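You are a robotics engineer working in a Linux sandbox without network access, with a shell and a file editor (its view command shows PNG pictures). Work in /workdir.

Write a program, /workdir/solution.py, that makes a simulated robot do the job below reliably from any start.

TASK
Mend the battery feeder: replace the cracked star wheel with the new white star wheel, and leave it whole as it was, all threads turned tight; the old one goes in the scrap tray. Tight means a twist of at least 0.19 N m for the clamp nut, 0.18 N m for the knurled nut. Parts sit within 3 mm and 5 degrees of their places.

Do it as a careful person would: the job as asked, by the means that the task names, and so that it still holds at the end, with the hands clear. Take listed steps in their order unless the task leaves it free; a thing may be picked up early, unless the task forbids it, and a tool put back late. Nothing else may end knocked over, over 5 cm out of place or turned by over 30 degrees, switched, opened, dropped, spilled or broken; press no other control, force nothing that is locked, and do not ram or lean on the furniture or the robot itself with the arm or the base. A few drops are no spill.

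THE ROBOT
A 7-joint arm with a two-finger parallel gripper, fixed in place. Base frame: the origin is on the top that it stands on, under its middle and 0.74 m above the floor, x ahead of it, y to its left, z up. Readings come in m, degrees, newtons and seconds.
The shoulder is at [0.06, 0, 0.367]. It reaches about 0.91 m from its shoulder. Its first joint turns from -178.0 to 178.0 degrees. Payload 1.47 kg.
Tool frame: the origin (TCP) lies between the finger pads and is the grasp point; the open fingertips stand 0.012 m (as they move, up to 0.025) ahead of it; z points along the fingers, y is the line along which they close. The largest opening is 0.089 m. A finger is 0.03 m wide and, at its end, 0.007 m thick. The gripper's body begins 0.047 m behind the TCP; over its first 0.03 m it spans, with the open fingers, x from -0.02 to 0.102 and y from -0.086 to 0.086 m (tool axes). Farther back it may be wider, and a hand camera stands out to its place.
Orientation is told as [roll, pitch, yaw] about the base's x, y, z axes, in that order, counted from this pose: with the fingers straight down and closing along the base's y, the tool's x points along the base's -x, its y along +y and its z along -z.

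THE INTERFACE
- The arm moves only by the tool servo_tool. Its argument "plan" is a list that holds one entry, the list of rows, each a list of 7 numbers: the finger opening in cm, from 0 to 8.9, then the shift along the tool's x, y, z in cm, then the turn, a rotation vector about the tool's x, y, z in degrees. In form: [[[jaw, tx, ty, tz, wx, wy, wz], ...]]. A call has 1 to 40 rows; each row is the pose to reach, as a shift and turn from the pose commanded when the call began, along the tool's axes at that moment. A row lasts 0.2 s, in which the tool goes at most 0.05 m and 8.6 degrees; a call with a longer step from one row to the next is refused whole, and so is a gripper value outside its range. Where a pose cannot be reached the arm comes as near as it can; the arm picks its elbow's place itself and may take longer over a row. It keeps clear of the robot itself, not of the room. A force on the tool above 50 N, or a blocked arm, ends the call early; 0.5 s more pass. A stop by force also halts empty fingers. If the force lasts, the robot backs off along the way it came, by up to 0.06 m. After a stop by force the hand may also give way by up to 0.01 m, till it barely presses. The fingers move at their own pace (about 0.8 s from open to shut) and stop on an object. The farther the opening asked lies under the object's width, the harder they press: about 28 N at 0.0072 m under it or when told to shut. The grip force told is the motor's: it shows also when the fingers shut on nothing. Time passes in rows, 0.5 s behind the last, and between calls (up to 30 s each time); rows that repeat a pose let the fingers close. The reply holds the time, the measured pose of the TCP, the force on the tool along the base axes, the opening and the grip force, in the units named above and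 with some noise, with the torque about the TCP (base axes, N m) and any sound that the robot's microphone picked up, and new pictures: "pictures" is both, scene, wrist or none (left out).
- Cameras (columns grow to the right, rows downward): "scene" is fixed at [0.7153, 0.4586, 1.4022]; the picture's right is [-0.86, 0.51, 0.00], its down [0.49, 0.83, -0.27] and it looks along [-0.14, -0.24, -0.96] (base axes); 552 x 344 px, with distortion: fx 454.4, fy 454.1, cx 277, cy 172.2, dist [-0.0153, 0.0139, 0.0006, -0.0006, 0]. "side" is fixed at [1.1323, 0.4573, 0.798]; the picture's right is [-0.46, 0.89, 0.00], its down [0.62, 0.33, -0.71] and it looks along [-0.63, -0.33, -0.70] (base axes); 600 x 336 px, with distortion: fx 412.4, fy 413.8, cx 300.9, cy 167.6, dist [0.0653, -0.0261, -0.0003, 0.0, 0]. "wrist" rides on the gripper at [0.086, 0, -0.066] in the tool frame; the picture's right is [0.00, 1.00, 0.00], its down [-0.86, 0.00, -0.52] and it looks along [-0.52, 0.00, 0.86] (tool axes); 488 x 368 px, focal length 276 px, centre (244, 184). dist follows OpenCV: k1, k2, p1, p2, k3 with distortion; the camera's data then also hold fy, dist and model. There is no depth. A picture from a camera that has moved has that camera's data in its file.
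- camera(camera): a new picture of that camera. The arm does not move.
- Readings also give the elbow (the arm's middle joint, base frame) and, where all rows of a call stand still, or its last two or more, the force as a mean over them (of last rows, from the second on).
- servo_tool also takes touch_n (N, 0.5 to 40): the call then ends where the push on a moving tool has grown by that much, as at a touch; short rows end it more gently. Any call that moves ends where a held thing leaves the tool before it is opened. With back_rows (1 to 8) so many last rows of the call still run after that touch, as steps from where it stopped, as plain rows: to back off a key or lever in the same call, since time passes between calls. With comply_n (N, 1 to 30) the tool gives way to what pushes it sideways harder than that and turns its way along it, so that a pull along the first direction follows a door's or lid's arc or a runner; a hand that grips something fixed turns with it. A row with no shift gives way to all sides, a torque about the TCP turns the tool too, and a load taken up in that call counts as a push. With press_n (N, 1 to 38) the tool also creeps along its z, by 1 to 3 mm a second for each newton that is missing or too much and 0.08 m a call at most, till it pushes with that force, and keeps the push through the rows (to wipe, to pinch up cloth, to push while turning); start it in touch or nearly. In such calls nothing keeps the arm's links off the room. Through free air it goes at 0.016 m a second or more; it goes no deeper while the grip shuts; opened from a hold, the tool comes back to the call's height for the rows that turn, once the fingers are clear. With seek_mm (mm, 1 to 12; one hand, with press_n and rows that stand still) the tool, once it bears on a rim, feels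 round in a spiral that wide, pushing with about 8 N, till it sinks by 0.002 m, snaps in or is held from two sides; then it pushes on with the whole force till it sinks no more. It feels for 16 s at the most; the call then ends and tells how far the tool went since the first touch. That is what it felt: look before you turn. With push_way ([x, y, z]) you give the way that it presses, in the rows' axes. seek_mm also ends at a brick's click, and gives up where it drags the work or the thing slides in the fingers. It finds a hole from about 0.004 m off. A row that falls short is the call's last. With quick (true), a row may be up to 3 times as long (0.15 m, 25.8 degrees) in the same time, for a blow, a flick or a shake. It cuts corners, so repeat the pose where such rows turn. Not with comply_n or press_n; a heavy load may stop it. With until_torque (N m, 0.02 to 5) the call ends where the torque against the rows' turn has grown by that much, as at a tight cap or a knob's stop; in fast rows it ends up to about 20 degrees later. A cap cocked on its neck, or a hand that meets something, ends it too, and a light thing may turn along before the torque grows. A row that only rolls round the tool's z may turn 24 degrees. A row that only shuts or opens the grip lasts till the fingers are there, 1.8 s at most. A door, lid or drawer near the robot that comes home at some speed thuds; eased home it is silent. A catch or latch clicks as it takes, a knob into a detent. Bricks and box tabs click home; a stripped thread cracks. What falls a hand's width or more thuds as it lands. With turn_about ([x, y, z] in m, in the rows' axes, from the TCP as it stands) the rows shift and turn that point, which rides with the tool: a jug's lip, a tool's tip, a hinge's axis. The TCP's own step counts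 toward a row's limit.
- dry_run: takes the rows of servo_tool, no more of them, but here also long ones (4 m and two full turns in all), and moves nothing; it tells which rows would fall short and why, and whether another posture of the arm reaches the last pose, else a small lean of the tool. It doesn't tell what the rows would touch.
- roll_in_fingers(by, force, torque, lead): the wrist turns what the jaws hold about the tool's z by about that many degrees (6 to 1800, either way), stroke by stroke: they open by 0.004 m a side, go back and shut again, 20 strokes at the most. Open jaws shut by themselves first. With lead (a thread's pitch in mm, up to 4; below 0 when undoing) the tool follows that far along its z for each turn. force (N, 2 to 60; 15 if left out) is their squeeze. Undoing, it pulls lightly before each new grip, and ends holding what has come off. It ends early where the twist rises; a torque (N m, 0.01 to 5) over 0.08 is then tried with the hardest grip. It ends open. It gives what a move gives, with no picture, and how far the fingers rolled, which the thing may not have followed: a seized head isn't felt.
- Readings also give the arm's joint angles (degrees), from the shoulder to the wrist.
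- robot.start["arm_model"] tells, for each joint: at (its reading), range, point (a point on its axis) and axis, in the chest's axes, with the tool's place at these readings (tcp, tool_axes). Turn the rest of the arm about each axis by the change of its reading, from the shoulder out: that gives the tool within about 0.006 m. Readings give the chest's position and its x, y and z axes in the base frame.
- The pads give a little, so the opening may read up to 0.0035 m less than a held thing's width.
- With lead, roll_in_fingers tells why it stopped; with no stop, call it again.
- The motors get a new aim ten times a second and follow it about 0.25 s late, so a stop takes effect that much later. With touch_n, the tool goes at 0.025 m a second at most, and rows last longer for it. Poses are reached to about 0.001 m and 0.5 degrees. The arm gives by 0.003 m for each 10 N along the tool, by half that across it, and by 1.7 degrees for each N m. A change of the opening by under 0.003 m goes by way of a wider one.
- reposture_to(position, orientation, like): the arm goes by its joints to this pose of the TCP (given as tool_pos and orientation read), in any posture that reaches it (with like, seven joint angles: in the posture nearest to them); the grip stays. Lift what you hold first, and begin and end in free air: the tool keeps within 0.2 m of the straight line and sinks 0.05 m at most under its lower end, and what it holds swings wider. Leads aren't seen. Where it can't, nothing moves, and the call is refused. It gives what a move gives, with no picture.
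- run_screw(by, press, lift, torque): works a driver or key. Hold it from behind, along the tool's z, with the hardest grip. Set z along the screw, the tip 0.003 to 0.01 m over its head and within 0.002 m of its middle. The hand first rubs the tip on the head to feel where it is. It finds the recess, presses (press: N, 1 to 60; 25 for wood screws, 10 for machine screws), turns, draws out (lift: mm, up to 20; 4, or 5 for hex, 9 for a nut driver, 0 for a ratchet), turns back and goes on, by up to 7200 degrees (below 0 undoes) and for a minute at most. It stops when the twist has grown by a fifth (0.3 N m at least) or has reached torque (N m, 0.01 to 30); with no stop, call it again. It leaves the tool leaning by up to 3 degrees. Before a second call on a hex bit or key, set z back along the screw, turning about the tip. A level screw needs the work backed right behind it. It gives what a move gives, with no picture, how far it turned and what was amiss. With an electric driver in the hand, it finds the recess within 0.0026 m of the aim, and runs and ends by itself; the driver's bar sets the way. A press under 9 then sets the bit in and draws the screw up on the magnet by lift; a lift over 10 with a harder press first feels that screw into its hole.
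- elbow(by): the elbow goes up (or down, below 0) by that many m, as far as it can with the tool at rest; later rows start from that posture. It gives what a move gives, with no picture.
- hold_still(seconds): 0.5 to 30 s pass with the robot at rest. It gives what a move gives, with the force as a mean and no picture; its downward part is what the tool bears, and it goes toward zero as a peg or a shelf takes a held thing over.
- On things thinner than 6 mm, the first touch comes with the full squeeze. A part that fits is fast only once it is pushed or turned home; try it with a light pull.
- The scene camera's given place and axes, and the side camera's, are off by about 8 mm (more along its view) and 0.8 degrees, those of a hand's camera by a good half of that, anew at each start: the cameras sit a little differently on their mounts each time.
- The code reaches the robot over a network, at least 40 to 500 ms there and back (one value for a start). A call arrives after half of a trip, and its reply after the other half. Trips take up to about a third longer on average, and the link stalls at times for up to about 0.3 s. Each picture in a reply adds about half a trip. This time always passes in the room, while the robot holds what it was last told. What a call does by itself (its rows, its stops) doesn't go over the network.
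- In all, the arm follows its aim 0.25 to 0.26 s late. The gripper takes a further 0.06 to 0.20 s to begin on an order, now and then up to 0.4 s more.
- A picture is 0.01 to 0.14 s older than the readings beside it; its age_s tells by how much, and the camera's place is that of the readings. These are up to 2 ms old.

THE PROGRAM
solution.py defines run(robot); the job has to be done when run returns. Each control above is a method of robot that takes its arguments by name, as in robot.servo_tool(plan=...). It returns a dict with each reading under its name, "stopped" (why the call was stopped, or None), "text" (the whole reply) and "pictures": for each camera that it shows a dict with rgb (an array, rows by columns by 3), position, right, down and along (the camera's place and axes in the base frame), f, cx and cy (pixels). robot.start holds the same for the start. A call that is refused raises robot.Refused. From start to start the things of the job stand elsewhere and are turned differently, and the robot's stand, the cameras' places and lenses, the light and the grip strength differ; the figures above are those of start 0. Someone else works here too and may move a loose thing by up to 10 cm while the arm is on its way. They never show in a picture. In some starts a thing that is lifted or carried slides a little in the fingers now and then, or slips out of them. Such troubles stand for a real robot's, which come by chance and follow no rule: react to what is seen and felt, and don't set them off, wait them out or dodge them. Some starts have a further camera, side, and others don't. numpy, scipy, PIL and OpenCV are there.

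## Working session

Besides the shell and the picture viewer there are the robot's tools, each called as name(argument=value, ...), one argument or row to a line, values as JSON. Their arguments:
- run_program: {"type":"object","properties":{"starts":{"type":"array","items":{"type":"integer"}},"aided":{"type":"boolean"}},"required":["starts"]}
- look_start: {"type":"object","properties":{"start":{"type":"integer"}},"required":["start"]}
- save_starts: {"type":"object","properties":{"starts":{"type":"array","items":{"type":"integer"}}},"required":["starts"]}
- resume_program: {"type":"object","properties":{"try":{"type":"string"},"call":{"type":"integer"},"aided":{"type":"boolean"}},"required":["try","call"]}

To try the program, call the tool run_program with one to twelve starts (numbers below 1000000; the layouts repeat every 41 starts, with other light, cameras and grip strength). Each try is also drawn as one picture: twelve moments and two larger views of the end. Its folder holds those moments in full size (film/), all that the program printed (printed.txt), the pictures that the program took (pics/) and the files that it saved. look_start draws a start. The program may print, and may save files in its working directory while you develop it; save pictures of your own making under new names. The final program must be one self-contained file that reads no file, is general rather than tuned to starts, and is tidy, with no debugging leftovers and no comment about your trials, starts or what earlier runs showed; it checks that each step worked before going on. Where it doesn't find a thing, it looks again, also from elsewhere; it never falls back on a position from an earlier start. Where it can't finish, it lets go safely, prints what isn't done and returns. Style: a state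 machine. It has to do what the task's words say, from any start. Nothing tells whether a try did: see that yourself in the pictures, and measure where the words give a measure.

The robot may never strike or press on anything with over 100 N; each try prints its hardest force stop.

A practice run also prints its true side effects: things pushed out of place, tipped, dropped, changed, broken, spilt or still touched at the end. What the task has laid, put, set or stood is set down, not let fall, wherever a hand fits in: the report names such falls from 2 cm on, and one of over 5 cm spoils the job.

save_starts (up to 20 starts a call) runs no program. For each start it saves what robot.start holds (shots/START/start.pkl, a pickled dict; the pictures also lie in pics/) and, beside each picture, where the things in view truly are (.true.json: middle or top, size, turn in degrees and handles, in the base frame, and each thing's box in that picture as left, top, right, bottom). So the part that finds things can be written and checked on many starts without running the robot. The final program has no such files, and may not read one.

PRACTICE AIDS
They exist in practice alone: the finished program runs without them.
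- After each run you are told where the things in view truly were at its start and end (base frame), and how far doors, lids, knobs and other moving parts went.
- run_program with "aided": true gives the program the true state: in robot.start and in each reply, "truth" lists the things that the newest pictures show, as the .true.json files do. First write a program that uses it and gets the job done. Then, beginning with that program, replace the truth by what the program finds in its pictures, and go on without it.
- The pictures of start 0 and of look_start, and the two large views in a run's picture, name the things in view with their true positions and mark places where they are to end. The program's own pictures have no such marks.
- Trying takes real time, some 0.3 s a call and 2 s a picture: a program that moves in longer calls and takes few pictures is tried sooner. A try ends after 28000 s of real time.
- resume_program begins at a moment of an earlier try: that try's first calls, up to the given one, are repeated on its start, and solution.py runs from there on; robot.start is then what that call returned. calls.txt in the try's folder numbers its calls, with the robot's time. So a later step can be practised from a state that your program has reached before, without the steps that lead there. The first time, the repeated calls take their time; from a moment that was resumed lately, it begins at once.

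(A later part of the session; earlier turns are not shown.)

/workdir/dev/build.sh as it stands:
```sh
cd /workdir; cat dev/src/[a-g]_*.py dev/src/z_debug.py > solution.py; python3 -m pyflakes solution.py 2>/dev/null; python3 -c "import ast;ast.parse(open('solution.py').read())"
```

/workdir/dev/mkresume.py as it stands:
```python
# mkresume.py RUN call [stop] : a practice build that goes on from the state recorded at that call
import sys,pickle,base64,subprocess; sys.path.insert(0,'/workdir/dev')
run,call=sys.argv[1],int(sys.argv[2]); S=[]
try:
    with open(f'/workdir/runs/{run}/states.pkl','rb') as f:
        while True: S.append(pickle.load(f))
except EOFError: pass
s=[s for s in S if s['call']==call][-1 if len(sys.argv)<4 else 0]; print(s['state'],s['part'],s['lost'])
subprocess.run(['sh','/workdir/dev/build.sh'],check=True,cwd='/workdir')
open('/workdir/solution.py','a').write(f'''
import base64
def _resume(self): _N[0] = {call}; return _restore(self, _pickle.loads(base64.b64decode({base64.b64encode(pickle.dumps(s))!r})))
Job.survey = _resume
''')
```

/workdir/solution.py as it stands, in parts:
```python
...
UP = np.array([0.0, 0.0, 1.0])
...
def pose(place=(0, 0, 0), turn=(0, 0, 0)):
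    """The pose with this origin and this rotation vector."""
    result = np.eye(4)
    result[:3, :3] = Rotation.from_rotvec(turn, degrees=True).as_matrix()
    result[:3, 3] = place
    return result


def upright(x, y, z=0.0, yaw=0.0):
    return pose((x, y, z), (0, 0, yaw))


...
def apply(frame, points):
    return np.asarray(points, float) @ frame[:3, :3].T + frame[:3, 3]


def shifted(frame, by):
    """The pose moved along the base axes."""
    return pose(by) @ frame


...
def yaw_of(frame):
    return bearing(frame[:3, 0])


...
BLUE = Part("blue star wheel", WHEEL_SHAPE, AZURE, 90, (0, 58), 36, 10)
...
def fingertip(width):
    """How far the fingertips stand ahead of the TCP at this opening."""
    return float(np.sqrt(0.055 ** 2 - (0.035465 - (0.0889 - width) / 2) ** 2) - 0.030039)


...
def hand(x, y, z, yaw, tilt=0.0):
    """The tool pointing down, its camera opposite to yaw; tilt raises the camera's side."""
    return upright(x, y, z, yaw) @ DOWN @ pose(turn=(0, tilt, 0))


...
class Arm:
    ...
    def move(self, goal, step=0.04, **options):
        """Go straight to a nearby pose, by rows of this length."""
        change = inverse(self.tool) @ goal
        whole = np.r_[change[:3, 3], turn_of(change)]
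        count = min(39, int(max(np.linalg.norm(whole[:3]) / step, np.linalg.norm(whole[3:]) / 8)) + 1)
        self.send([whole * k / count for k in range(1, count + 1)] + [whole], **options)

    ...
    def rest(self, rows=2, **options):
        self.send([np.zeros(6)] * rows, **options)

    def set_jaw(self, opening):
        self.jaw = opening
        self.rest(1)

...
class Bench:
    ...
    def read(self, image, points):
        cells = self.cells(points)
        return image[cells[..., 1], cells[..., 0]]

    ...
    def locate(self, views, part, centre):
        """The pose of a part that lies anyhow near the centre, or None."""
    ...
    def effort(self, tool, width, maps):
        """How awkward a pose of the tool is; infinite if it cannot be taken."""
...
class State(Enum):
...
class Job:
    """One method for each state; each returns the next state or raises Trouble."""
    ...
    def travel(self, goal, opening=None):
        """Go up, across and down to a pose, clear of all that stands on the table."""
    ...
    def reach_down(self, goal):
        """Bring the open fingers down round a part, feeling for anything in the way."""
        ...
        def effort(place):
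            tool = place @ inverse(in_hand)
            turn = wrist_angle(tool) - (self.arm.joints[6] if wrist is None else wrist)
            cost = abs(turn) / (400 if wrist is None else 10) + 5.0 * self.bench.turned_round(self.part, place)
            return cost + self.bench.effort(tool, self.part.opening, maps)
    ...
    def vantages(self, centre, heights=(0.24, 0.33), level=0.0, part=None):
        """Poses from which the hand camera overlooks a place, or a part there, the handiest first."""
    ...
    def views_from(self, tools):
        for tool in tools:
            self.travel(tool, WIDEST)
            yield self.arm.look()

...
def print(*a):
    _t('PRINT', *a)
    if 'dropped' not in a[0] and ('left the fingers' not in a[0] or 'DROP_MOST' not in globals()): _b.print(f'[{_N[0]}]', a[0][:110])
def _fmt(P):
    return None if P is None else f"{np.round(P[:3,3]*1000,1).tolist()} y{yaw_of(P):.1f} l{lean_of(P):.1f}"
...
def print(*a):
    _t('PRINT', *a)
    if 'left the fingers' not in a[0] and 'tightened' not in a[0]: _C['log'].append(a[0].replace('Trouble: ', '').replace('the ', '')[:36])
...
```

View /workdir/v/m.png

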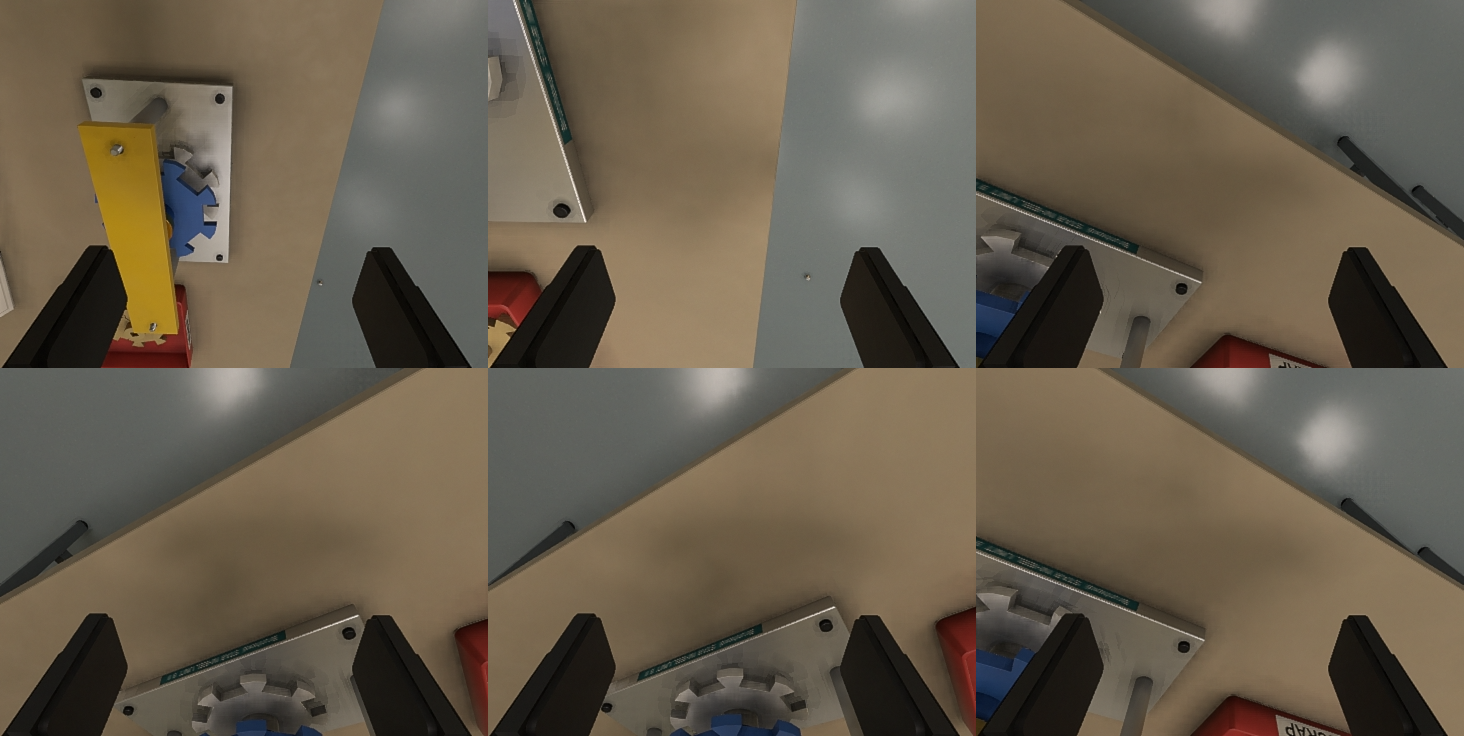

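```bash
cd /workdir; grep -n "SEARCH blue" runs/044_start23/trace.txt | tail -9 | head -3; grep "locate blue" runs/044_start23/trace.txt | sed -n 2p | cut -c1-160; python3 dev/mkresume.py 044_start23 354; cat >> solution.py <<'E'

def _exp(self):
    arm, bench = self.arm, self.bench; self.part = BLUE
    def truth(tag):
        arm.rest(pictures='wrist'); r = arm.reading
        T = min((t for t in r['truth'] if t['name'] == 'star wheel'), key=lambda t: np.linalg.norm(np.array(t['centre'][:2]) - r['tool_pos'][:2]), default=None)
        _b.print(tag, T and (T['centre'], T.get('tilt'), T['yaw']), r['tool_pos'], r['width'], r['finger_force'], r.get('mean force', [0])[-1]); return T
    bench.places.pop(BLUE, None)
    c = np.array([0.255, 0.686, 0.011]); views = list(self.views_from(self.vantages(c[:2], c[2] + np.array([0.135, 0.2]), c[2], BLUE)[:3]))
    place = bench.locate(views, BLUE, c); _b.print(_fmt(place))
    maps = bench.maps()
    opts = []
    for k in range(8):
        yaw = yaw_of(place) + 22.5 + 45 * k
        pt = apply(upright(*place[:2, 3], 0, yaw), (0.064, 0, 0.018))
        tool = hand(*pt, yaw, 0) @ pose((0, 0, 0.008 - fingertip(0.022)))
        opts.append((bench.effort(tool, 0.034, maps) + np.linalg.norm(pt[:2] - (0.2, 0.7)), k, tool))
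    tool = min(opts)[2]
    self.travel(shifted(tool, 0.05 * UP), 0.034); self.reach_down(tool); arm.set_jaw(0.0); truth('shut'); w = arm.width
    for k in range(4): arm.move(shifted(arm.tool, 0.04 * UP), 0.008); truth('lift')
    for under in (0.003, 0.002, 0.001, 0.0):
        arm.set_jaw(w - under); arm.rest(4); truth(f'soft {under}'); arm.set_jaw(0.0)
    truth('firm')
    for k in range(3):
        arm.move(arm.tool @ pose(turn=(0, -15, 0))); truth('tilt')
    for k in range(3):
        arm.move(arm.tool @ pose(turn=(0, 30, 0))); truth('tilt back')
    return State.DONE
Job.search = _exp
E
python3 -c "import ast;ast.parse(open('solution.py').read())"
```

```text
62:[201 418s] SEARCH blue star wheel table
110:[354 672s] SEARCH blue star wheel seat
115:[372 700s] SEARCH blue star wheel table
[362 684s]   locate blue star wheel near [262.0, 665.0, 11.0] [254.9, 685.6, 14.2] y44.3 l0.2 feeder frame [-165.2, -124.9, 14.2] y179.3 l0.2 sup 0.76
search blue star wheel ['blue star wheel']
```

```bash
cd /workdir; ls; ls dev; wc -l dev/src/*.py; head -c 1500 solution.py
```

```text
dev
pics
runs
shots
solution.py
start0
trace.txt
v
base.py
build.sh
calls.py
drops.py
ed.py
evalbench.py
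evalcal.py
evaldrag.py
evalheld.py
evalloc.py
evalloc2.py
evalmap.py
evalmove.py
evalplan.py
evalplan2.py
evalseat.py
evalspots.py
evalstray.py
evalsurvey.py
evaltray.py
evalturn.py
evalvant.py
final.sh
final_035.py
final_036.py
fit2.py
fit3.py
fit4.py
fitdims.py
geo.py
layouts.py
lint.py
locdata.py
mkcycle.sh
mkdrop.py
mkfall.sh
mkresume.py
model.py
mont.py
moves.py
moves2.py
picposes.py
posture.py
presses.py
pulls.py
rec.py
showheld.py
showlog.py
showmap.py
slips.py
slips2.py
src
src_032
src_036
starts.py
straydata.py
tr.sh
traydata.py
twists.py
two.sh
x_bar.py
x_cycle.py
x_fall.py
   170 dev/src/a_geometry.py
   227 dev/src/b_parts.py
   300 dev/src/c_vision.py
   100 dev/src/d_arm.py
   388 dev/src/e_bench.py
   873 dev/src/f_job.py
    31 dev/src/t_posture.py
    20 dev/src/t_survey.py
    51 dev/src/x_drop.py
    94 dev/src/z_debug.py
  2254 total
"""Mend the battery feeder: strip it, scrap the cracked star wheel, rebuild it with the white one.

The hand camera is calibrated on the feeder. Every part is measured by fitting its edges to a
picture, both before it is gripped and while it is held. A state machine drives the steps.
Lengths are in m and angles in degrees. A pose is a 4 x 4 matrix.
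"""
from collections import Counter
from contextlib import contextmanager, suppress
from copy import copy
from enum import Enum, auto
from functools import cache, partial
from itertools import islice, product
from operator import itemgetter

import cv2
import numpy as np
from scipy.ndimage import maximum_filter1d
from scipy.spatial.transform import Rotation

MM = 0.001
UP = np.array([0.0, 0.0, 1.0])


# ---------------------------------------------------------------- poses

def pose(place=(0, 0, 0), turn=(0, 0, 0)):
    """The pose with this origin and this rotation vector."""
    result = np.eye(4)
    result[:3, :3] = Rotation.from_rotvec(turn, degrees=True).as_matrix()
    result[:3, 3] = place
    return result


def upright(x, y, z=0.0, yaw=0.0):
    return pose((x, y, z), (0, 0, yaw))


def inverse(frame):
    return np.linalg.inv(frame)


def apply(frame, points):
    return np.asarray(points, float) @ frame[:3, :3].T + frame[:3, 3]


def shifted(frame, by):
    """The pose moved along the base axes."""
    return pose(by) @ frame


def turn_of(frame):
    return Rotation.from_matrix(frame[:3, :3]).as_rotvec(degrees=True)
```

```bash
cd /workdir; cat dev/src/f_job.py
```

```text
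# ---------------------------------------------------------------- the job

class State(Enum):
    SURVEY = auto()
    CHOOSE = auto()
    SEARCH = auto()
    UNSCREW = auto()
    PICK_UP = auto()
    RETRIEVE = auto()
    DRAG = auto()
    PUT_DOWN = auto()
    LAY_DOWN = auto()
    FIT = auto()
    START_THREAD = auto()
    RUN_DOWN = auto()
    TIGHTEN = auto()
    INSPECT = auto()
    RECOVER = auto()
    GIVE_UP = auto()
    DONE = auto()


class Job:
    """One method for each state; each returns the next state or raises Trouble."""
    STROKE = 150        # the last joint swings this far either way while turning a nut
    TIGHT = (0.29, 0.26, 0.23)    # N m, aimed at grip by grip; all have a margin over what is asked
    TILTS = range(-30, 46, 15)    # of the tool, for turning a toppled part
    MOST_ATTEMPTS = 16    # grips and troubles with any one part
    FETCHING = (State.SEARCH, State.RETRIEVE, State.DRAG)

    def __init__(self, robot):
        self.robot, self.arm = robot, Arm(robot)
        self.bench = None
        self.part = self.target = self.in_hand = None
        self.stud = None
        self.lost, self.put_off = set(), set()
        self.scrapped = False
        self.attempts = Counter()

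    def run(self):
        state = State.SURVEY
        while state is not State.DONE:
            try:
                state = getattr(self, state.name.lower())()
            except (Trouble, self.robot.Refused) as trouble:
                self.note_trouble(trouble)
                if state in self.FETCHING and self.in_hand is None and self.part in TAKE_OFF[:-1]:
                    self.put_off.add(self.part)
                state = State.RECOVER
            if self.attempts[self.part] > self.MOST_ATTEMPTS and state is not State.DONE:
                state = State.GIVE_UP

    def note_trouble(self, trouble):
        print(f"Trouble: {trouble}.")
        self.attempts[self.part] += 1

    # ------------------------------------------------------------ moving

    def check(self):
        """Make sure that the last move ran to its end and that a held part is still there."""
        if self.in_hand is not None and not self.holding():
            raise Trouble(f"the {self.part.name} has left the fingers")
        if self.arm.stopped:
            raise Trouble(f"the arm was stopped: {self.arm.stopped}")

    def holding(self):
        return abs(self.arm.width - self.part.span) < 5 * MM and self.arm.reading["finger_force"] > 5

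    @contextmanager
    def heading_for(self, goal):
        """If the way to this pose fails, see to it that later plans avoid the pose."""
        try:
            yield
        except (Trouble, self.robot.Refused):
            if self.bench and (self.in_hand is None or self.holding()):
                self.bench.snags.append(goal)
            raise

    def go(self, goal, step=0.04):
        for _ in range(2):
            self.arm.move(goal, step)
            self.check()
            if np.linalg.norm(self.arm.tool[:3, 3] - goal[:3, 3]) < 5 * MM:
                return
        raise Trouble("the arm falls short")

    def rise(self, by, step=0.04):
        self.go(shifted(self.arm.tool, by * UP), step)

    def ease(self, by):
        """Shift the tool slowly, and stop if it catches on something."""
        self.arm.move(shifted(self.arm.tool, by), 0.005, touch_n=14)
        self.check()

    def load(self):
        """Points on the underside of the held part, in the tool's frame."""
        if self.in_hand is None:
            return np.zeros((0, 3))
        return apply(self.in_hand, self.part.hull)

    def shortfall(self, path, points):
        """How much higher each pose of a path must be for the arm and for points on the tool to clear all."""
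        riders = np.array([np.vstack([apply(forearm, FOREARM), apply(tool, points)]) for forearm, tool in path])
        ceiling = self.bench.ceiling(riders) if self.bench else Bench.LEAFLET_TOP + 0.02
        return np.max(ceiling - riders[..., 2], 1)

    def swing_over(self, goal, points):
        """Go up as far as need be, and by the joints to a pose above the goal."""
        arm, hover = self.arm, goal
        for _ in range(3):
            path = sweep(arm.joints, posture(hover))
            levels = np.linspace(path[0][1][2, 3], path[-1][1][2, 3], len(path))
            height = np.max(levels + self.shortfall(path, points))
            hover = shifted(goal, max(0.0, height - goal[2, 3]) * UP)
            if arm.tool[2, 3] < height - 4 * MM:
                self.rise(height - arm.tool[2, 3])
        with self.heading_for(goal):
            arm.swing(hover)
            self.check()

    def glide_over(self, goal, points):
        """Go slowly to a pose above the goal, over one hump that is no higher or longer than need be."""
        arm, start = self.arm, posture(self.arm.tool)
        start[6] = arm.joints[6] + wrap(start[6] - arm.joints[6])
        path = sweep(start, posture(goal))
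        tools = [arm.tool] + [tool for _, tool in path[1:-1]] + [goal]
        heights = np.array([tool[2, 3] for tool in tools])
        needed = maximum_filter1d(heights + self.shortfall(path, points), 3)
        needed[[0, -1]] = np.maximum(needed, heights)[[0, -1]]
        levels = np.minimum(np.maximum.accumulate(needed), np.maximum.accumulate(needed[::-1])[::-1])
        if heights[0] < levels[0] - 4 * MM:
            self.rise(levels[0] - heights[0])
        with self.heading_for(goal):
            arm.follow([shifted(tool, lift * UP) for tool, lift in zip(tools, levels - heights)])
            self.check()

    def carry_over(self, goal, points):
        """Take the held part across low and slowly, so that it does not go far if it falls.

        Any large turn of the wrist is made at the lower end of the way.
        """
        arm, wrist = self.arm, posture(goal)[6]
        if goal[2, 3] < arm.tool[2, 3]:
            turn = np.clip(wrist, arm.joints[6] - 30, arm.joints[6] + 30) - wrist
            self.glide_over(goal @ upright(0, 0, 0, turn), points)
        else:
            if abs(wrist - arm.joints[6]) > 30:
                self.swing_over(arm.tool @ upright(0, 0, 0, wrist - posture(arm.tool)[6]), points)
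            self.glide_over(goal, points)
        if gap(arm.tool, goal) > 5 * MM or np.abs(arm.joints - posture(goal))[[2, 6]].max() > 12:
            self.swing_over(goal, points)

    def travel(self, goal, opening=None):
        """Go up, across and down to a pose, clear of all that stands on the table."""
        arm = self.arm
        arm.raise_elbow()
        points = np.vstack([hand_points(max(arm.width, opening or 0)), self.load()])
        if self.in_hand is None:
            self.swing_over(goal, points)
        else:
            self.carry_over(goal, points)
        if opening is not None:
            arm.jaw = opening
        if np.linalg.norm(arm.tool[:3, 3] - goal[:3, 3]) > 3 * MM:
            self.go(goal, 0.025)

    def settle(self, goal):
        """Take out what is left of the arm's error at this pose."""
        for _ in range(3):
            error = inverse(self.arm.tool) @ goal
            if np.linalg.norm(error[:3, 3]) < 0.45 * MM and np.linalg.norm(turn_of(error)) < 0.5:
                return
            self.arm.move(goal)
            self.check()

    def reach_down(self, goal):
        """Bring the open fingers down round a part, feeling for anything in the way."""
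        with self.heading_for(goal):
            self.go(shifted(goal, 0.026 * UP), 0.02)
            self.arm.move(shifted(goal, 0.004 * UP), 0.005, touch_n=6)
            self.check()
            self.settle(goal)
            if self.arm.reading["contact_force"][2] > 4:
                raise Trouble(f"the fingers bear on something beside the {self.part.name}")

    def foot(self):
        """The height of the held part's foot."""
        return (self.arm.tool @ self.in_hand)[2, 3]

    def feel_down(self, z, force):
        """Lower the held part till it touches something or its foot is at z."""
        self.arm.move(shifted(self.arm.tool, (z - self.foot()) * UP), 0.003, touch_n=force)
        if not self.holding():
            self.check()

    def easiest(self, places, in_hand, maps, wrist=None):
        """Of these poses of the part, the one that suits the hand best, and its effort."""
        def effort(place):
            tool = place @ inverse(in_hand)
            turn = wrist_angle(tool) - (self.arm.joints[6] if wrist is None else wrist)
            cost = abs(turn) / (400 if wrist is None else 10) + 5.0 * self.bench.turned_round(self.part, place)
            return cost + self.bench.effort(tool, self.part.opening, maps)
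        return min(((place, effort(place)) for place in places), key=lambda option: option[1])

    # ------------------------------------------------------------ gripping

    def take(self, place, tool):
        """Grip the part, which lies at this place, with the tool at that pose, and lift it clear."""
        part, arm, bench = self.part, self.arm, self.bench
        self.attempts[part] += 1
        self.reach_down(tool)
        arm.set_jaw(0.0)
        if not self.holding():
            raise Trouble(f"the fingers did not get the {part.name}")
        self.in_hand = inverse(arm.tool) @ place
        self.in_hand[1, 3] = 0.0
        del bench.places[part]
        bench.fitted.discard(part)
        self.lift_clear()

    def lift_clear(self):
        """Ease the held part off its stud, or off its place and out from under the robot's mounting plate."""
        if self.bench.on_stud(self.part, self.arm.tool @ self.in_hand):
            self.ease(max(self.part.stud_top + 4 * MM - self.foot(), 5 * MM) * UP)
            return
        self.ease(0.025 * UP)
        corners = PLATE.outline
        offsets = apply(self.arm.tool, self.load())[:, :2] - corners.mean(0)
        beyond = np.abs(offsets) - np.ptp(corners, axis=0) / 2
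        if beyond.max(1).min() < 3 * MM:
            axis = beyond.mean(0).argmax()
            self.ease(np.eye(3)[axis] * np.copysign(6 * MM - beyond[:, axis].min(), offsets[:, axis].mean()))

    def let_go(self):
        self.bench.places[self.part] = self.arm.tool @ self.in_hand
        self.in_hand = None
        self.arm.set_jaw(self.part.opening)

    def look_at_held(self):
        """Measure how the part lies in the fingers. Returns the view, or None if it cannot tell."""
        view = self.arm.look()
        self.check()
        seen = self.bench.held(view, self.part, self.in_hand)
        if seen is None:
            return None
        self.in_hand = seen
        return view

    def destinations(self, kind):
        """The poses that the part may be given on its seat, in the tray or on the table."""
        part, bench = self.part, self.bench
        if kind == "seat":
            place, step = bench.feeder @ part.seat, 15 if part.pitch or not part.period else part.period
        elif kind == "tray":
            tray = bench.places[TRAY]
            reach = gap(tray, pose(SHOULDER))
            reach += np.clip(np.clip(reach, 0.235, 0.815) - reach, -0.01, 0.01)
            place, step = upright(*polar(reach, azimuth(tray[:3, 3])), TRAY_FLOOR), 15
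        else:
            if not bench.has_spot(part):
                bench.choose_spot(part)
            place, step = bench.spots[part], 180 if part is BAR else 15
        return [place @ upright(0, 0, 0, yaw) for yaw in range(0, 360, step)]

    def plan_grip(self):
        """The grip that serves both where the part is and where it goes, or None."""
        part, bench = self.part, self.bench
        place, maps = bench.places[part], bench.maps(part)
        yaws = range(0, 360, 180 if part is BAR else 15)
        shifts = [(0, 0, 0)]
        if part not in bench.fitted and not bench.on_table(place):
            shifts = [(x, 0, z) for x in ((0, 42, -42) if part is BAR else (0,)) for z in (0, 2, 4)]
        for shift, self.target in product(np.array(shifts) * MM, dict.fromkeys((self.target, "table"))):
            places = self.destinations(self.target)
            best, least, there = None, np.inf, {}
            for tilt, yaw in product(part.tilts, yaws):
                if abs(tilt) / 12 > least or tilt and part.pitch and self.target == "seat":
                    continue
                grip, kind = shifted(part.grip(yaw, tilt), shift), (tilt, yaw if len(places) <= 4 else 0)
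                if part not in bench.fitted and bench.snagged(place @ grip):
                    continue
                effort = self.easiest([place], inverse(grip), maps)[1] + abs(tilt) / 12
                if effort < least and kind not in there:
                    there[kind] = self.easiest(places, inverse(grip), maps)[1]
                if effort + there.get(kind, 0) < least:
                    best, least = grip, effort + there[kind]
            if best is not None:
                return best
        return None

    def layings(self):
        """The poses of the tool in which it can lay a small part down.

        Each comes with its effort, and with that of the grip that would go on turning the part there.
        """
        part, maps, options = self.part, self.bench.maps(self.part), []
        for place, yaw in product(self.bench.clearings(part), range(0, 360, 30)):
            point = np.r_[place, part.radius + 4 * MM]
            again = self.bench.effort(part.pinch(point, yaw, self.TILTS[-1]), part.opening, maps)
            for tool in (part.pinch(point, yaw, tilt) for tilt in self.TILTS[:3]):
                options.append((tool, self.bench.effort(tool, part.opening, maps), min(again, 15)))
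        return [option for option in options if np.isfinite(option[1])]

    def best_laying(self, layings, in_hand):
        """The one that leaves the part upright, else on its rim, else on its head; and its cost."""
        fingers = np.vstack(finger_sections(self.part.span, 1))
        best, least = None, np.inf
        for tool, cost, again in layings:
            place = tool @ in_hand
            lean = lean_of(place)
            if lean < 22:
                cost += lean / 4
            elif 75 < lean < 110 and place[:2, 2] @ tool[:2, 0] < 0:
                cost += 15 + again + abs(lean - 90) / 4
            elif lean > 165:
                cost += 50 + again + (180 - lean) / 4
            else:
                continue
            if cost < least:
                fall = apply(place, self.part.hull)[:, 2].min() - apply(tool, fingers)[:, 2].min()
                best, least = min((best, least), (tool, cost + max(0.0, fall / MM)), key=SCORE)
        return best, least

    def plan_turn(self):
        """The grip on a toppled part with which it can be turned toward upright, or None."""
        part, bench = self.part, self.bench
        place, maps, layings = bench.places[part], bench.maps(part), self.layings()
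        axis, core = place[:3, 2], apply(place, (0, 0, part.middle[2] + part.shape[0].foot / 3))
        best, least = None, np.inf
        for yaw, tilt, slide in product(range(0, 360, 15), self.TILTS, range(-12, 13, 4)):
< truncated lines 333-545 >
...SCREW
        return State.RETRIEVE if part in astray else State.PICK_UP

    def search(self):
        thing = next(iter(self.lost - self.put_off))
        if thing is TRAY:
            self.find_tray()
        else:
            self.part = thing
            self.find(thing)
        self.lost.remove(thing)
        return State.CHOOSE

    def unscrew(self):
        """Turn a nut off its stud, stroke by stroke, till a light pull lifts it."""
        part, arm, bench = self.part, self.arm, self.bench
        rise = max(0.0, bench.places[part][2, 3] - part.seat[2, 3])
        z = (part.seat @ part.grip(0))[2, 3] + rise
        self.travel(hand_at(*(bench.feeder @ part.seat)[:2, 3], z + 0.05, self.STROKE), part.opening)
        view = arm.look()
        if part in bench.fitted and bench.seated(view, part) is None:
            bench.fitted.remove(part)
            raise Trouble(f"the {part.name} does not show on its seat")
        place = shifted(bench.feeder_in(view) @ part.seat, rise * UP)
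        self.reach_down(hand_at(*place[:2, 3], z, self.STROKE))
        in_hand = inverse(arm.tool) @ place
        in_hand[:2, 3] = 0.0
        swing = 2 * self.STROKE
        lead = part.pitch * swing / 360
        for stroke in range(1, 15):
            arm.jaw = 0.0
            arm.roll(-swing, -lead, wait=1)
            bench.fitted.discard(part)
            self.check()
            if abs(arm.width - part.span) > 4 * MM:
                raise Trouble(f"the fingers did not get the {part.name}")
            if rise + stroke * MM > 4.5 * MM and not self.resists_pull():
                self.in_hand = in_hand
                del bench.places[part]
                self.rise(0.012, 0.006)
                return State.PUT_DOWN
            self.swing_open(self.STROKE, z + np.clip(7 * MM - rise, 0, 0.9 * lead * stroke))
        raise Trouble(f"the {part.name} does not come off")

    def swing_open(self, wrist, z):
        """Open the fingers round a nut and turn the last joint to this angle, ending at height z."""
        arm = self.arm
        arm.jaw = self.part.span + 10 * MM
        arm.roll(wrist - arm.joints[6], arm.tool[2, 3] - z, wait=1)
        self.check()

    def resists_pull(self, slack=0.0):
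        """Pull lightly on the gripped nut; if its thread holds it, go back."""
        arm, pull, z = self.arm, 4.4 * MM, self.arm.tool[2, 3]
        arm.send([(0, 0, -pull - slack, 0, 0, 0)] * 4)
        holds = arm.tool[2, 3] < z + 1.2 * MM or arm.reading.get("mean force", arm.reading["contact_force"])[2] < -3
        if holds:
            arm.send([(0, 0, pull, 0, 0, 0)])
        return holds

    def pick_up(self):
        """Look at the part from right above it, grip it and lift it clear."""
        part, arm, bench = self.part, self.arm, self.bench
        for _ in range(4):
            grip, before = self.plan_grip(), bench.places[part]
            if grip is None:
                return State.DRAG
            self.travel(shifted(before @ grip, 0.06 * UP), part.opening)
            view = arm.look()
            if part in bench.fitted:
                place = bench.seated(view, part)
            else:
                place = bench.spot(view, part, before[:2, 3], 0.13, before[2, 3])
            if place is None:
                bench.fitted.discard(part)
                raise Trouble(f"the {part.name} is not where it was")
            if part in bench.fitted:
                place = upright(*place[:2, 3], part.seat[2, 3], yaw_of(place))
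            bench.note(part, place)
            place = bench.places[part]
            if part.pitch or not part.period:
                grip = upright(0, 0, 0, yaw_of(before) - yaw_of(place)) @ grip
            if gap(place, before) < 8 * MM and abs(wrap(hand_yaw(place @ grip) - hand_yaw(arm.tool))) < 8:
                break
        else:
            raise Trouble(f"the {part.name} does not stay put")
        if part not in bench.fitted:
            bench.spots[part] = place
        self.take(place, place @ grip)
        return State.FIT if self.target == "seat" else State.PUT_DOWN

    def retrieve(self):
        """Pick up a part that has fallen on something or has toppled."""
        part, place = self.part, self.bench.places[self.part]
        toppled = part.small and lean_of(place) > 35
        grip = self.plan_turn() if toppled else self.plan_grip()
        if grip is None:
            return State.DRAG
        self.travel(shifted(place @ grip, 0.05 * UP), part.opening)
        self.take(place, place @ grip)
        return State.LAY_DOWN if toppled else State.PUT_DOWN

    def drag(self):
        """Draw a part that the fingers cannot get round into the open, under their shut tips."""
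        arm = self.arm
        tool, way = self.plan_drag()
        self.attempts[self.part] += 2
        self.travel(shifted(tool, 0.04 * UP), 0.0)
        arm.move(shifted(tool, -8 * MM * UP), 0.003, touch_n=2)
        arm.move(shifted(arm.tool, way), 0.003, press_n=4, push_way=(-arm.tool[2, :3]).tolist())
        self.lost.add(self.part)
        self.rise(0.04, 0.01)
        return State.CHOOSE

    def lay_down(self):
        """Lay down a small part that is held aslant, as near to upright as the hand can tilt."""
        tool, _ = self.best_laying(self.layings(), self.in_hand)
        if tool is None:
            raise Trouble(f"the hand has no room to lay the {self.part.name} down")
        self.travel(shifted(tool, 0.025 * UP))
        self.feel_down(self.foot() - 0.045, 3.5)
        self.let_go()
        self.lost.add(self.part)
        self.rise(0.04, 0.008)
        return State.CHOOSE

    def put_down(self):
        """Set the held part down, in the tray or at its spot on the table."""
        part, arm, bench = self.part, self.arm, self.bench
        place, effort = self.easiest(self.destinations(self.target), self.in_hand, bench.maps())
        if not np.isfinite(effort):
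            if part.small and lean_of(self.in_hand) < 160:
                return State.LAY_DOWN
            self.target = "table"
            bench.choose_spot(part)
            raise Trouble(f"the hand has no room to set the {part.name} down")
        self.travel(shifted(place @ inverse(self.in_hand), 0.045 * UP))
        yaw = hand_yaw(arm.tool)
        measured = self.look_at_held() is not None
        place = place @ upright(0, 0, 0, yaw - hand_yaw(place @ inverse(self.in_hand)))
        self.go(shifted(place @ inverse(self.in_hand), 0.038 * UP))
        self.feel_down(place[2, 3] - 6 * MM, 3.5)
        if not measured:
            self.feel_down(place[2, 3] - 6 * MM, 7)
        elif self.foot() > place[2, 3] + 5 * MM:
            self.rise(0.03, 0.01)
            bench.block(place, part.radius)
            self.target = "table"
            bench.choose_spot(part)
            raise Trouble(f"something is in the way of the {part.name}")
        self.let_go()
        bench.spots.pop(part, None)
        bench.places[part] = upright(*bench.places[part][:2, 3], place[2, 3], yaw_of(bench.places[part]))
        self.scrapped |= self.target == "tray"
        self.rise(0.06, 0.02)
        seen = bench.spot(arm.look(), part, place[:2, 3], 0.03, place[2, 3])
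        if seen is None:
            raise Trouble(f"the {part.name} is not where it was set down")
        bench.note(part, seen)
        return State.CHOOSE

    def fit(self):
        """Line the held part up over its stud and lower it."""
        part, arm, bench = self.part, self.arm, self.bench
        places = self.destinations("seat")
        seat, _ = self.easiest(places, self.in_hand, bench.maps(), -self.STROKE if part.pitch else None)
        lift = (part.stud_top - seat[2, 3]) * UP
        self.travel(shifted(seat @ inverse(self.in_hand), lift + 0.012 * UP))
        view = self.look_at_held()
        if view is None or not self.fit_to_use():
            self.target = "table"
            return State.PUT_DOWN
        seat = bench.feeder_in(view, [(part.shape, view.tool @ self.in_hand)]) @ inverse(bench.feeder) @ seat
        if part.pitch or not part.period:
            seat = seat @ upright(0, 0, 0, hand_yaw(arm.tool) - hand_yaw(seat @ inverse(self.in_hand)))
        home = seat @ inverse(self.in_hand)
        self.go(shifted(home, lift + 7 * MM * UP), 0.004)
        self.settle(shifted(home, lift + 3 * MM * UP))
        self.stud = seat[:2, 3]
        if part.pitch:
            self.feel_down(seat[2, 3], 4)
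            return State.START_THREAD
        self.feel_down(seat[2, 3] - 4 * MM, 9)
        seeks = 0
        while not self.is_down(seat):
            if seeks == 2:
                raise Trouble(f"the {part.name} does not go on")
            seeks += 1
            arm.rest(3, press_n=8, seek_mm=3, push_way=(-arm.tool[2, :3]).tolist())
            self.feel_down(seat[2, 3] - 4 * MM, 9)
        self.let_go()
        return self.confirm_seated()

    def is_down(self, seat):
        """Whether the held part has come down to its seat; it may have slid or tipped in the fingers."""
        level = seat[2, 3] + 1.5 * MM
        if self.part is BAR or self.foot() > level:
            if self.look_at_held() is None or lean_of(self.arm.tool @ self.in_hand) > 4:
                raise Trouble(f"the {self.part.name} has caught on something")
        return self.foot() < level

    def fit_to_use(self):
        """Whether the held part lies well enough in the fingers to be fitted as it is."""
        lean, off = 180 - lean_of(self.in_hand), np.linalg.norm(self.in_hand[:2, 3])
        if self.part.pitch:
            return lean < 2.5 and off < 2.5 * MM
        return self.part is not BAR or off < 0.015

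    def confirm_seated(self):
        part, bench = self.part, self.bench
        bench.places[part] = bench.feeder @ part.seat
        self.rise(0.06, 0.02)
        place = bench.seated(self.arm.look(), part)
        if place is None:
            place = self.examine(part, apply(bench.places[part], part.middle))
        if place is None or not bench.at_seat(part, place):
            raise Trouble(f"the {part.name} does not show on its seat")
        bench.fitted.add(part)
        bench.spots.pop(part, None)
        return State.CHOOSE

    def start_thread(self):
        """Give the nut its first turn under a light push, and try the thread by a pull."""
        part, arm = self.part, self.arm
        swing, press = 2 * self.STROKE, 2 * MM
        arm.send([(0, 0, press, 0, 0, 0)])
        arm.roll(swing, part.pitch * swing / 360, rate=8.2, until_torque=0.12,
                 turn_about=self.in_hand[:3, 3].tolist())
        self.check()
        if not self.resists_pull(press):
            raise Trouble(f"the {part.name} has not caught its thread")
        self.let_go()
        self.settle(hand(*self.stud, arm.tool[2, 3], hand_yaw(arm.tool)))
        return State.RUN_DOWN

    def run_down(self):
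        """Turn the nut on, stroke by stroke, till the twist rises."""
        part, arm = self.part, self.arm
        swing = 2 * self.STROKE
        lead = part.pitch * swing / 360
        z, lowest = arm.tool[2, 3], (part.seat @ part.grip(0))[2, 3]
        for _ in range(12):
            self.swing_open(-self.STROKE, max(z, lowest))
            arm.jaw = 0.0
            arm.roll(swing, lead, wait=1, until_torque=0.1)
            if abs(arm.width - part.span) > 4 * MM:
                raise Trouble(f"the fingers did not get the {part.name}")
            if arm.stopped:
                return State.TIGHTEN
            z -= 0.9 * lead
        raise Trouble(f"the {part.name} does not come down to its seat")

    def tighten(self):
        """Turn on in small steps till the twist is high enough at two of them running."""
        part, arm = self.part, self.arm
        for enough in self.TIGHT:
            self.swing_open(-30, (part.seat @ part.grip(0))[2, 3] + 0.5 * MM)
            idle = arm.twist
            arm.set_jaw(0.0)
            idle = (idle + arm.twist) / 3
            twists = [0.0]
            while arm.joints[6] < 60:
                arm.roll(6 if twists[-1] < 0.07 else 3)
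                self.check()
                twists.append(arm.twist - idle)
                if np.mean(twists[-2:]) > enough or twists[-1] > enough + 0.12:
                    print(f"The {part.name} is tightened to {np.mean(twists[-2:]):.2f} N m.")
                    arm.set_jaw(part.opening)
                    return self.confirm_seated()
            if np.mean(twists[-5:]) < 0.06 and max(twists) < 0.15:
                self.note_trouble(f"the {part.name} is not down yet")
                return State.RUN_DOWN
        raise Trouble(f"the {part.name} does not come tight")

    def inspect(self):
        """Make sure that the cracked wheel is still in the tray, and leave the hand clear."""
        bench = self.bench
        self.part = CRACKED
        self.find_tray()
        if bench.spot(self.arm.look(), CRACKED, bench.places[TRAY][:2, 3], 0.04, TRAY_FLOOR) is None:
            self.find(CRACKED)
        if not self.scrapped:
            raise Trouble("the cracked star wheel is not in the tray")
        self.rise(max(0.0, 0.3 - self.arm.tool[2, 3]))
        print("The feeder is mended and the cracked star wheel is in the scrap tray.")
        return State.DONE

    def recover(self):
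        """Get the hand clear and go on from what it holds."""
        arm, part, bench = self.arm, self.part, self.bench
        if bench is None:
            return State.SURVEY
        if self.in_hand is not None and self.holding():
            with suppress(Trouble):
                self.lift_clear()
                self.target = "table"
                return State.PUT_DOWN
        if self.in_hand is not None:
            self.let_go()
        elif part is not None:
            arm.set_jaw(part.opening)
        if part is not None and part not in bench.fitted:
            self.lost.add(part)
        if arm.tool[2, 3] < 0.22:
            self.rise(0.05, 0.01)
        return State.CHOOSE

    def give_up(self):
        """Set down whatever is held, clear the hand and tell what is left to do."""
        arm, bench = self.arm, self.bench
        if self.in_hand is not None and self.holding():
            self.target = "table"
            with suppress(Trouble, self.robot.Refused):
                self.put_down()
        with suppress(Trouble, self.robot.Refused):
            if self.in_hand is not None:
                if self.holding():
                    self.feel_down(-6 * MM, 4)
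                self.let_go()
            self.ease(0.06 * UP)
            self.rise(max(0.0, 0.25 - arm.tool[2, 3]))
        left = [] if self.scrapped else ["the cracked star wheel is not in the scrap tray"]
        left += [f"the {part.name} is not in place" for part in PUT_ON if bench and part not in bench.fitted]
        print(f"Not done: {'; '.join(left) or 'the last check'}.")
        return State.DONE


def run(robot):
    Job(robot).run()
```

```bash
cd /workdir; sed -n 330,548p dev/src/f_job.py
```

```text
        axis, core = place[:3, 2], apply(place, (0, 0, part.middle[2] + part.shape[0].foot / 3))
        best, least = None, np.inf
        for yaw, tilt, slide in product(range(0, 360, 15), self.TILTS, range(-12, 13, 4)):
            tool = part.pinch(core, bearing(axis) + yaw, tilt, slide * MM)
            if abs(tool[:3, 1] @ axis) > 0.2:
                continue
            effort = bench.effort(shifted(tool, -2.5 * MM * UP), part.opening, maps) + abs(slide) / 8
            if effort < least:
                effort += self.best_laying(layings, inverse(tool) @ place)[1]
            if effort < least:
                best, least = inverse(place) @ tool, effort
        return best

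    def plan_drag(self):
        """The tool's pose on top of a hemmed-in part, and the level shift that takes the part into the open.

        A bar that stands on its edge is drawn crosswise, which lays it flat.
        """
        part, bench = self.part, self.bench
        hull, maps, heights = apply(bench.places[part], part.hull), bench.maps(part), bench.heights(part)
        top = hull[hull[:, 2] > hull[:, 2].max() - 3 * MM].mean(0)
        room = bench.room(heights * (heights > hull[:, 2].min() + 4 * MM))
        best, most = None, -np.inf
        for heading, lean, yaw, ahead in product(range(0, 360, 15), (0, 25, 50), range(0, 360, 90), (0, 0.2)):
            way = apply(upright(0, 0, 0, heading), (0.03, 0, 0))
            tool = pressing(top + ahead * way, heading, lean, yaw)
            spare = [bench.read(room, hull + share * way) for share in (0.3, 0.6, 1)]
            gain = (np.min(spare, 1).sum() + np.mean(spare)) / (3 * MM) - lean / 20 - 20 * ahead
            gain += (part is BAR) * abs(way @ bench.places[part][:3, 2]) / MM
            if gain > most:
                gain -= max(bench.effort(shifted(tool, share * way), 0.0, maps) for share in (0, 0.5, 1))
            if gain > most:
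                best, most = (tool, way), gain
        if best is None or part in bench.fitted:
            raise Trouble(f"the hand has no room to get at the {part.name}")
        return best

    # ------------------------------------------------------------ looking

    def rough_feeder(self):
        """The feeder's rough pose, from any camera; the arm moves aside if it hides the bar."""
        pictures = self.robot.start["pictures"]
        names = sorted(pictures, key=lambda name: name == "wrist")
        for swing in (None, 0, 50, -50, 90, -90):
            if swing is not None:
                self.travel(hand_at(*polar(0.42, swing), 0.42, 120))
                pictures = {name: self.robot.camera(camera=name)["pictures"][name] for name in names}
            for name in names:
                feeder = yellow_bar(View(pictures[name]))
                if feeder is not None:
                    return feeder
        raise Trouble("the feeder is not to be seen")

    def circle(self, centre, z, aside):
        """Views of a place from four sides; aside sets the hand off so that it shifts as it turns."""
        arm, views = self.arm, []
        across = upright(0, 0, 0, azimuth(centre))[:2, 1]
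        for wrist in sorted((-135, -45, 45, 135), reverse=arm.joints[6] > 0):
            x, y = centre - np.sign(wrist) * aside * across
            goal = hand_at(x, y, z, wrist)
            if aside:
                self.travel(goal, WIDEST)
            elif views:
                arm.roll(wrist - wrist_angle(arm.tool))
                self.check()
            else:
                self.go(goal)
            views.append(arm.look())
        return views

    def vantages(self, centre, heights=(0.24, 0.33), level=0.0, part=None):
        """Poses from which the hand camera overlooks a place, or a part there, the handiest first."""
        maps, poses = self.bench.maps(), []
        for wrist in (-150, -90, -30, 30, 90, 150):
            for swing, z in product((0, -8, 8, -16, 16, -24, 24), heights):
                place = centre + (0.45 * (z - level) - 0.05) * hand_at(*centre, z, wrist)[:2, 0]
                reach = np.clip(np.linalg.norm(place - SHOULDER[:2]), 0.3, 0.72 - 0.35 * z)
                tool = hand_at(*polar(reach, azimuth(place) + swing), z, wrist)
                sight = apply(inverse(tool), (*centre, level)) - CAMERA
                off = np.hypot(np.degrees(np.arctan2(-sight[0], sight[2])) - 25,
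                               np.degrees(np.arctan2(sight[1], np.hypot(sight[0], sight[2]))))
                if swing and off > 25 or self.bench.effort(tool, WIDEST, maps) >= 2:
                    continue
                screened = self.bench.screened(part, np.r_[centre, level], apply(tool, CAMERA)) if part else 0
                if screened < 0.7:
                    poses.append((tool, off + 80 * screened + abs(wrist - wrist_angle(self.arm.tool)) / 15))
                    break
        return [tool for tool, _ in sorted(poses, key=SCORE)]

    def views_from(self, tools):
        for tool in tools:
            self.travel(tool, WIDEST)
            yield self.arm.look()

    def overviews(self, last):
        """Yield views of a place from three sides, then views of all the table, each with its centre."""
        areas = self.bench.to_base(np.array(list(product((0.25, 0, -0.25), (-0.08, 0.2)))))
        areas = sorted(areas, key=lambda centre: np.linalg.norm(centre - last))
        for centre, looks in [(last, 3)] + [(centre, 2) for centre in areas]:
            for view in self.views_from(self.vantages(centre)[:looks]):
                yield view, centre

    def find_tray(self):
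        bench = self.bench
        for view, centre in self.overviews(bench.places.get(TRAY, bench.feeder)[:2, 3]):
            place = bench.spot(view, TRAY, centre, 0.25)
            if place is not None:
                bench.note(TRAY, place)
                return
        raise Trouble("the scrap tray is not to be seen")

    def examine(self, part, point):
        """The part's pose if close views from three sides show it near this point, else None."""
        heights = point[2] + 0.7 * part.radius + np.array([0.09, 0.15, 0.21])
        views = list(self.views_from(self.vantages(point[:2], heights, point[2], part)[:3]))
        return self.bench.locate(views, part, point) if len(views) > 1 else None

    def leads(self, part):
        """Yield the points where a lost part may be, the likeliest first."""
        bench = self.bench
        last = bench.places.get(part, bench.feeder @ part.seat)
        middle, seat = apply(last, part.middle), bench.feeder @ part.seat
        bench.places[part] = upright(*middle[:2], 0, yaw_of(last))
        if gap(last, seat) < 0.02:
            yield apply(seat, part.middle)
        below = np.r_[middle[:2], bench.read(bench.heights(part), middle) + part.middle[2]]
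        if middle[2] < 0.04:
            yield below
        for count, (view, centre) in enumerate(self.overviews(middle[:2]), 1):
            yield from bench.suspects(view, part, centre)
            if count == 3:
                yield below

    def find(self, part):
        """Look closely wherever the part may be, and record how it lies."""
        bench, tried = self.bench, []
        for point in self.leads(part):
            if any(np.linalg.norm(point - other) < part.radius + 5 * MM for other in tried):
                continue
            tried.append(point)
            place = self.examine(part, point)
            if place is None:
                continue
            if bench.at_seat(part, place) and not part.pitch:
                bench.fitted.add(part)
                place = bench.feeder @ part.seat
            elif bench.on_table(place):
                place = upright(*place[:2, 3], 0, yaw_of(place))
            bench.note(part, place)
            if part is CRACKED:
                self.scrapped &= bench.in_tray(place)
            return
        self.attempts[part] += self.MOST_ATTEMPTS // 2
        raise Trouble(f"the {part.name} is not to be seen")

    # ------------------------------------------------------------ states

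    def survey(self):
        """Find the feeder, calibrate the hand camera on it and map the table."""
        arm = self.arm
        rough = self.rough_feeder()
        high = self.circle(rough[:2, 3], 0.33, 0.07)
        sightings = [trace for trace in (sight_feeder(view, rough, 0.06) for view in high) if trace]
        if len(sightings) < 2:
            raise Trouble("the hand camera does not make the feeder out")
        arm.mount, feeder, _ = calibrate(sightings, rough)
        self.go(hand_at(*feeder[:2, 3], 0.33, wrist_angle(arm.tool)))
        views = high + self.circle(feeder[:2, 3], 0.2, 0.0)
        for view in views:
            view.set_mount(arm.mount)
        sightings = [trace for trace in (sight_feeder(view, feeder, 0) for view in views) if trace]
        arm.mount, feeder, miss = calibrate(sightings, feeder)
        if len(sightings) < 6 or miss > 0.7:
            raise Trouble("the views of the feeder do not agree")
        for view in views:
            view.set_mount(arm.mount)
        bench = Bench(feeder, high)
        for thing in (TRAY, WHITE):
            seen = (bench.spot(view, thing, feeder[:2, 3], 0.45) for view in high)
            place = next((place for place in seen if place is not None), None)
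            if place is None:
                self.lost.add(thing)
            else:
                bench.note(thing, place)
        bench.map_fixtures()
        for part in SPOT_ORDER:
            bench.choose_spot(part)
        self.bench = bench
        return State.CHOOSE

    def choose(self):
        """Pick the next step from where the parts are.

        A part that has gone astray comes first; if that fails, it is put off till the feeder is stripped.
        A toppled nut waits for its turn, when the table is emptier.
        """
        bench = self.bench
        stripping = CRACKED in bench.fitted
        if not stripping:
            self.put_off.clear()
        if self.lost - self.put_off:
            return State.SEARCH
        loose = [part for part in [CRACKED] * (not self.scrapped) + PUT_ON if part not in bench.fitted | self.put_off]
        astray = [part for part in loose if not bench.on_table(bench.places[part])]
        queue = [part for part in astray if not bench.can_wait(part)]
        queue += [part for part in TAKE_OFF if part in bench.fitted] if stripping else loose
        if not queue:
            return State.INSPECT
        self.part = part = queue[0]
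        if part is CRACKED:
            self.find_tray()
            self.target = "tray"
        else:
            self.target = "table" if stripping or part in astray else "seat"
        if part.pitch and bench.on_stud(part, bench.places[part]):
            return State.UNSCREW
        return State.RETRIEVE if part in astray else State.PICK_UP

    def search(self):
```

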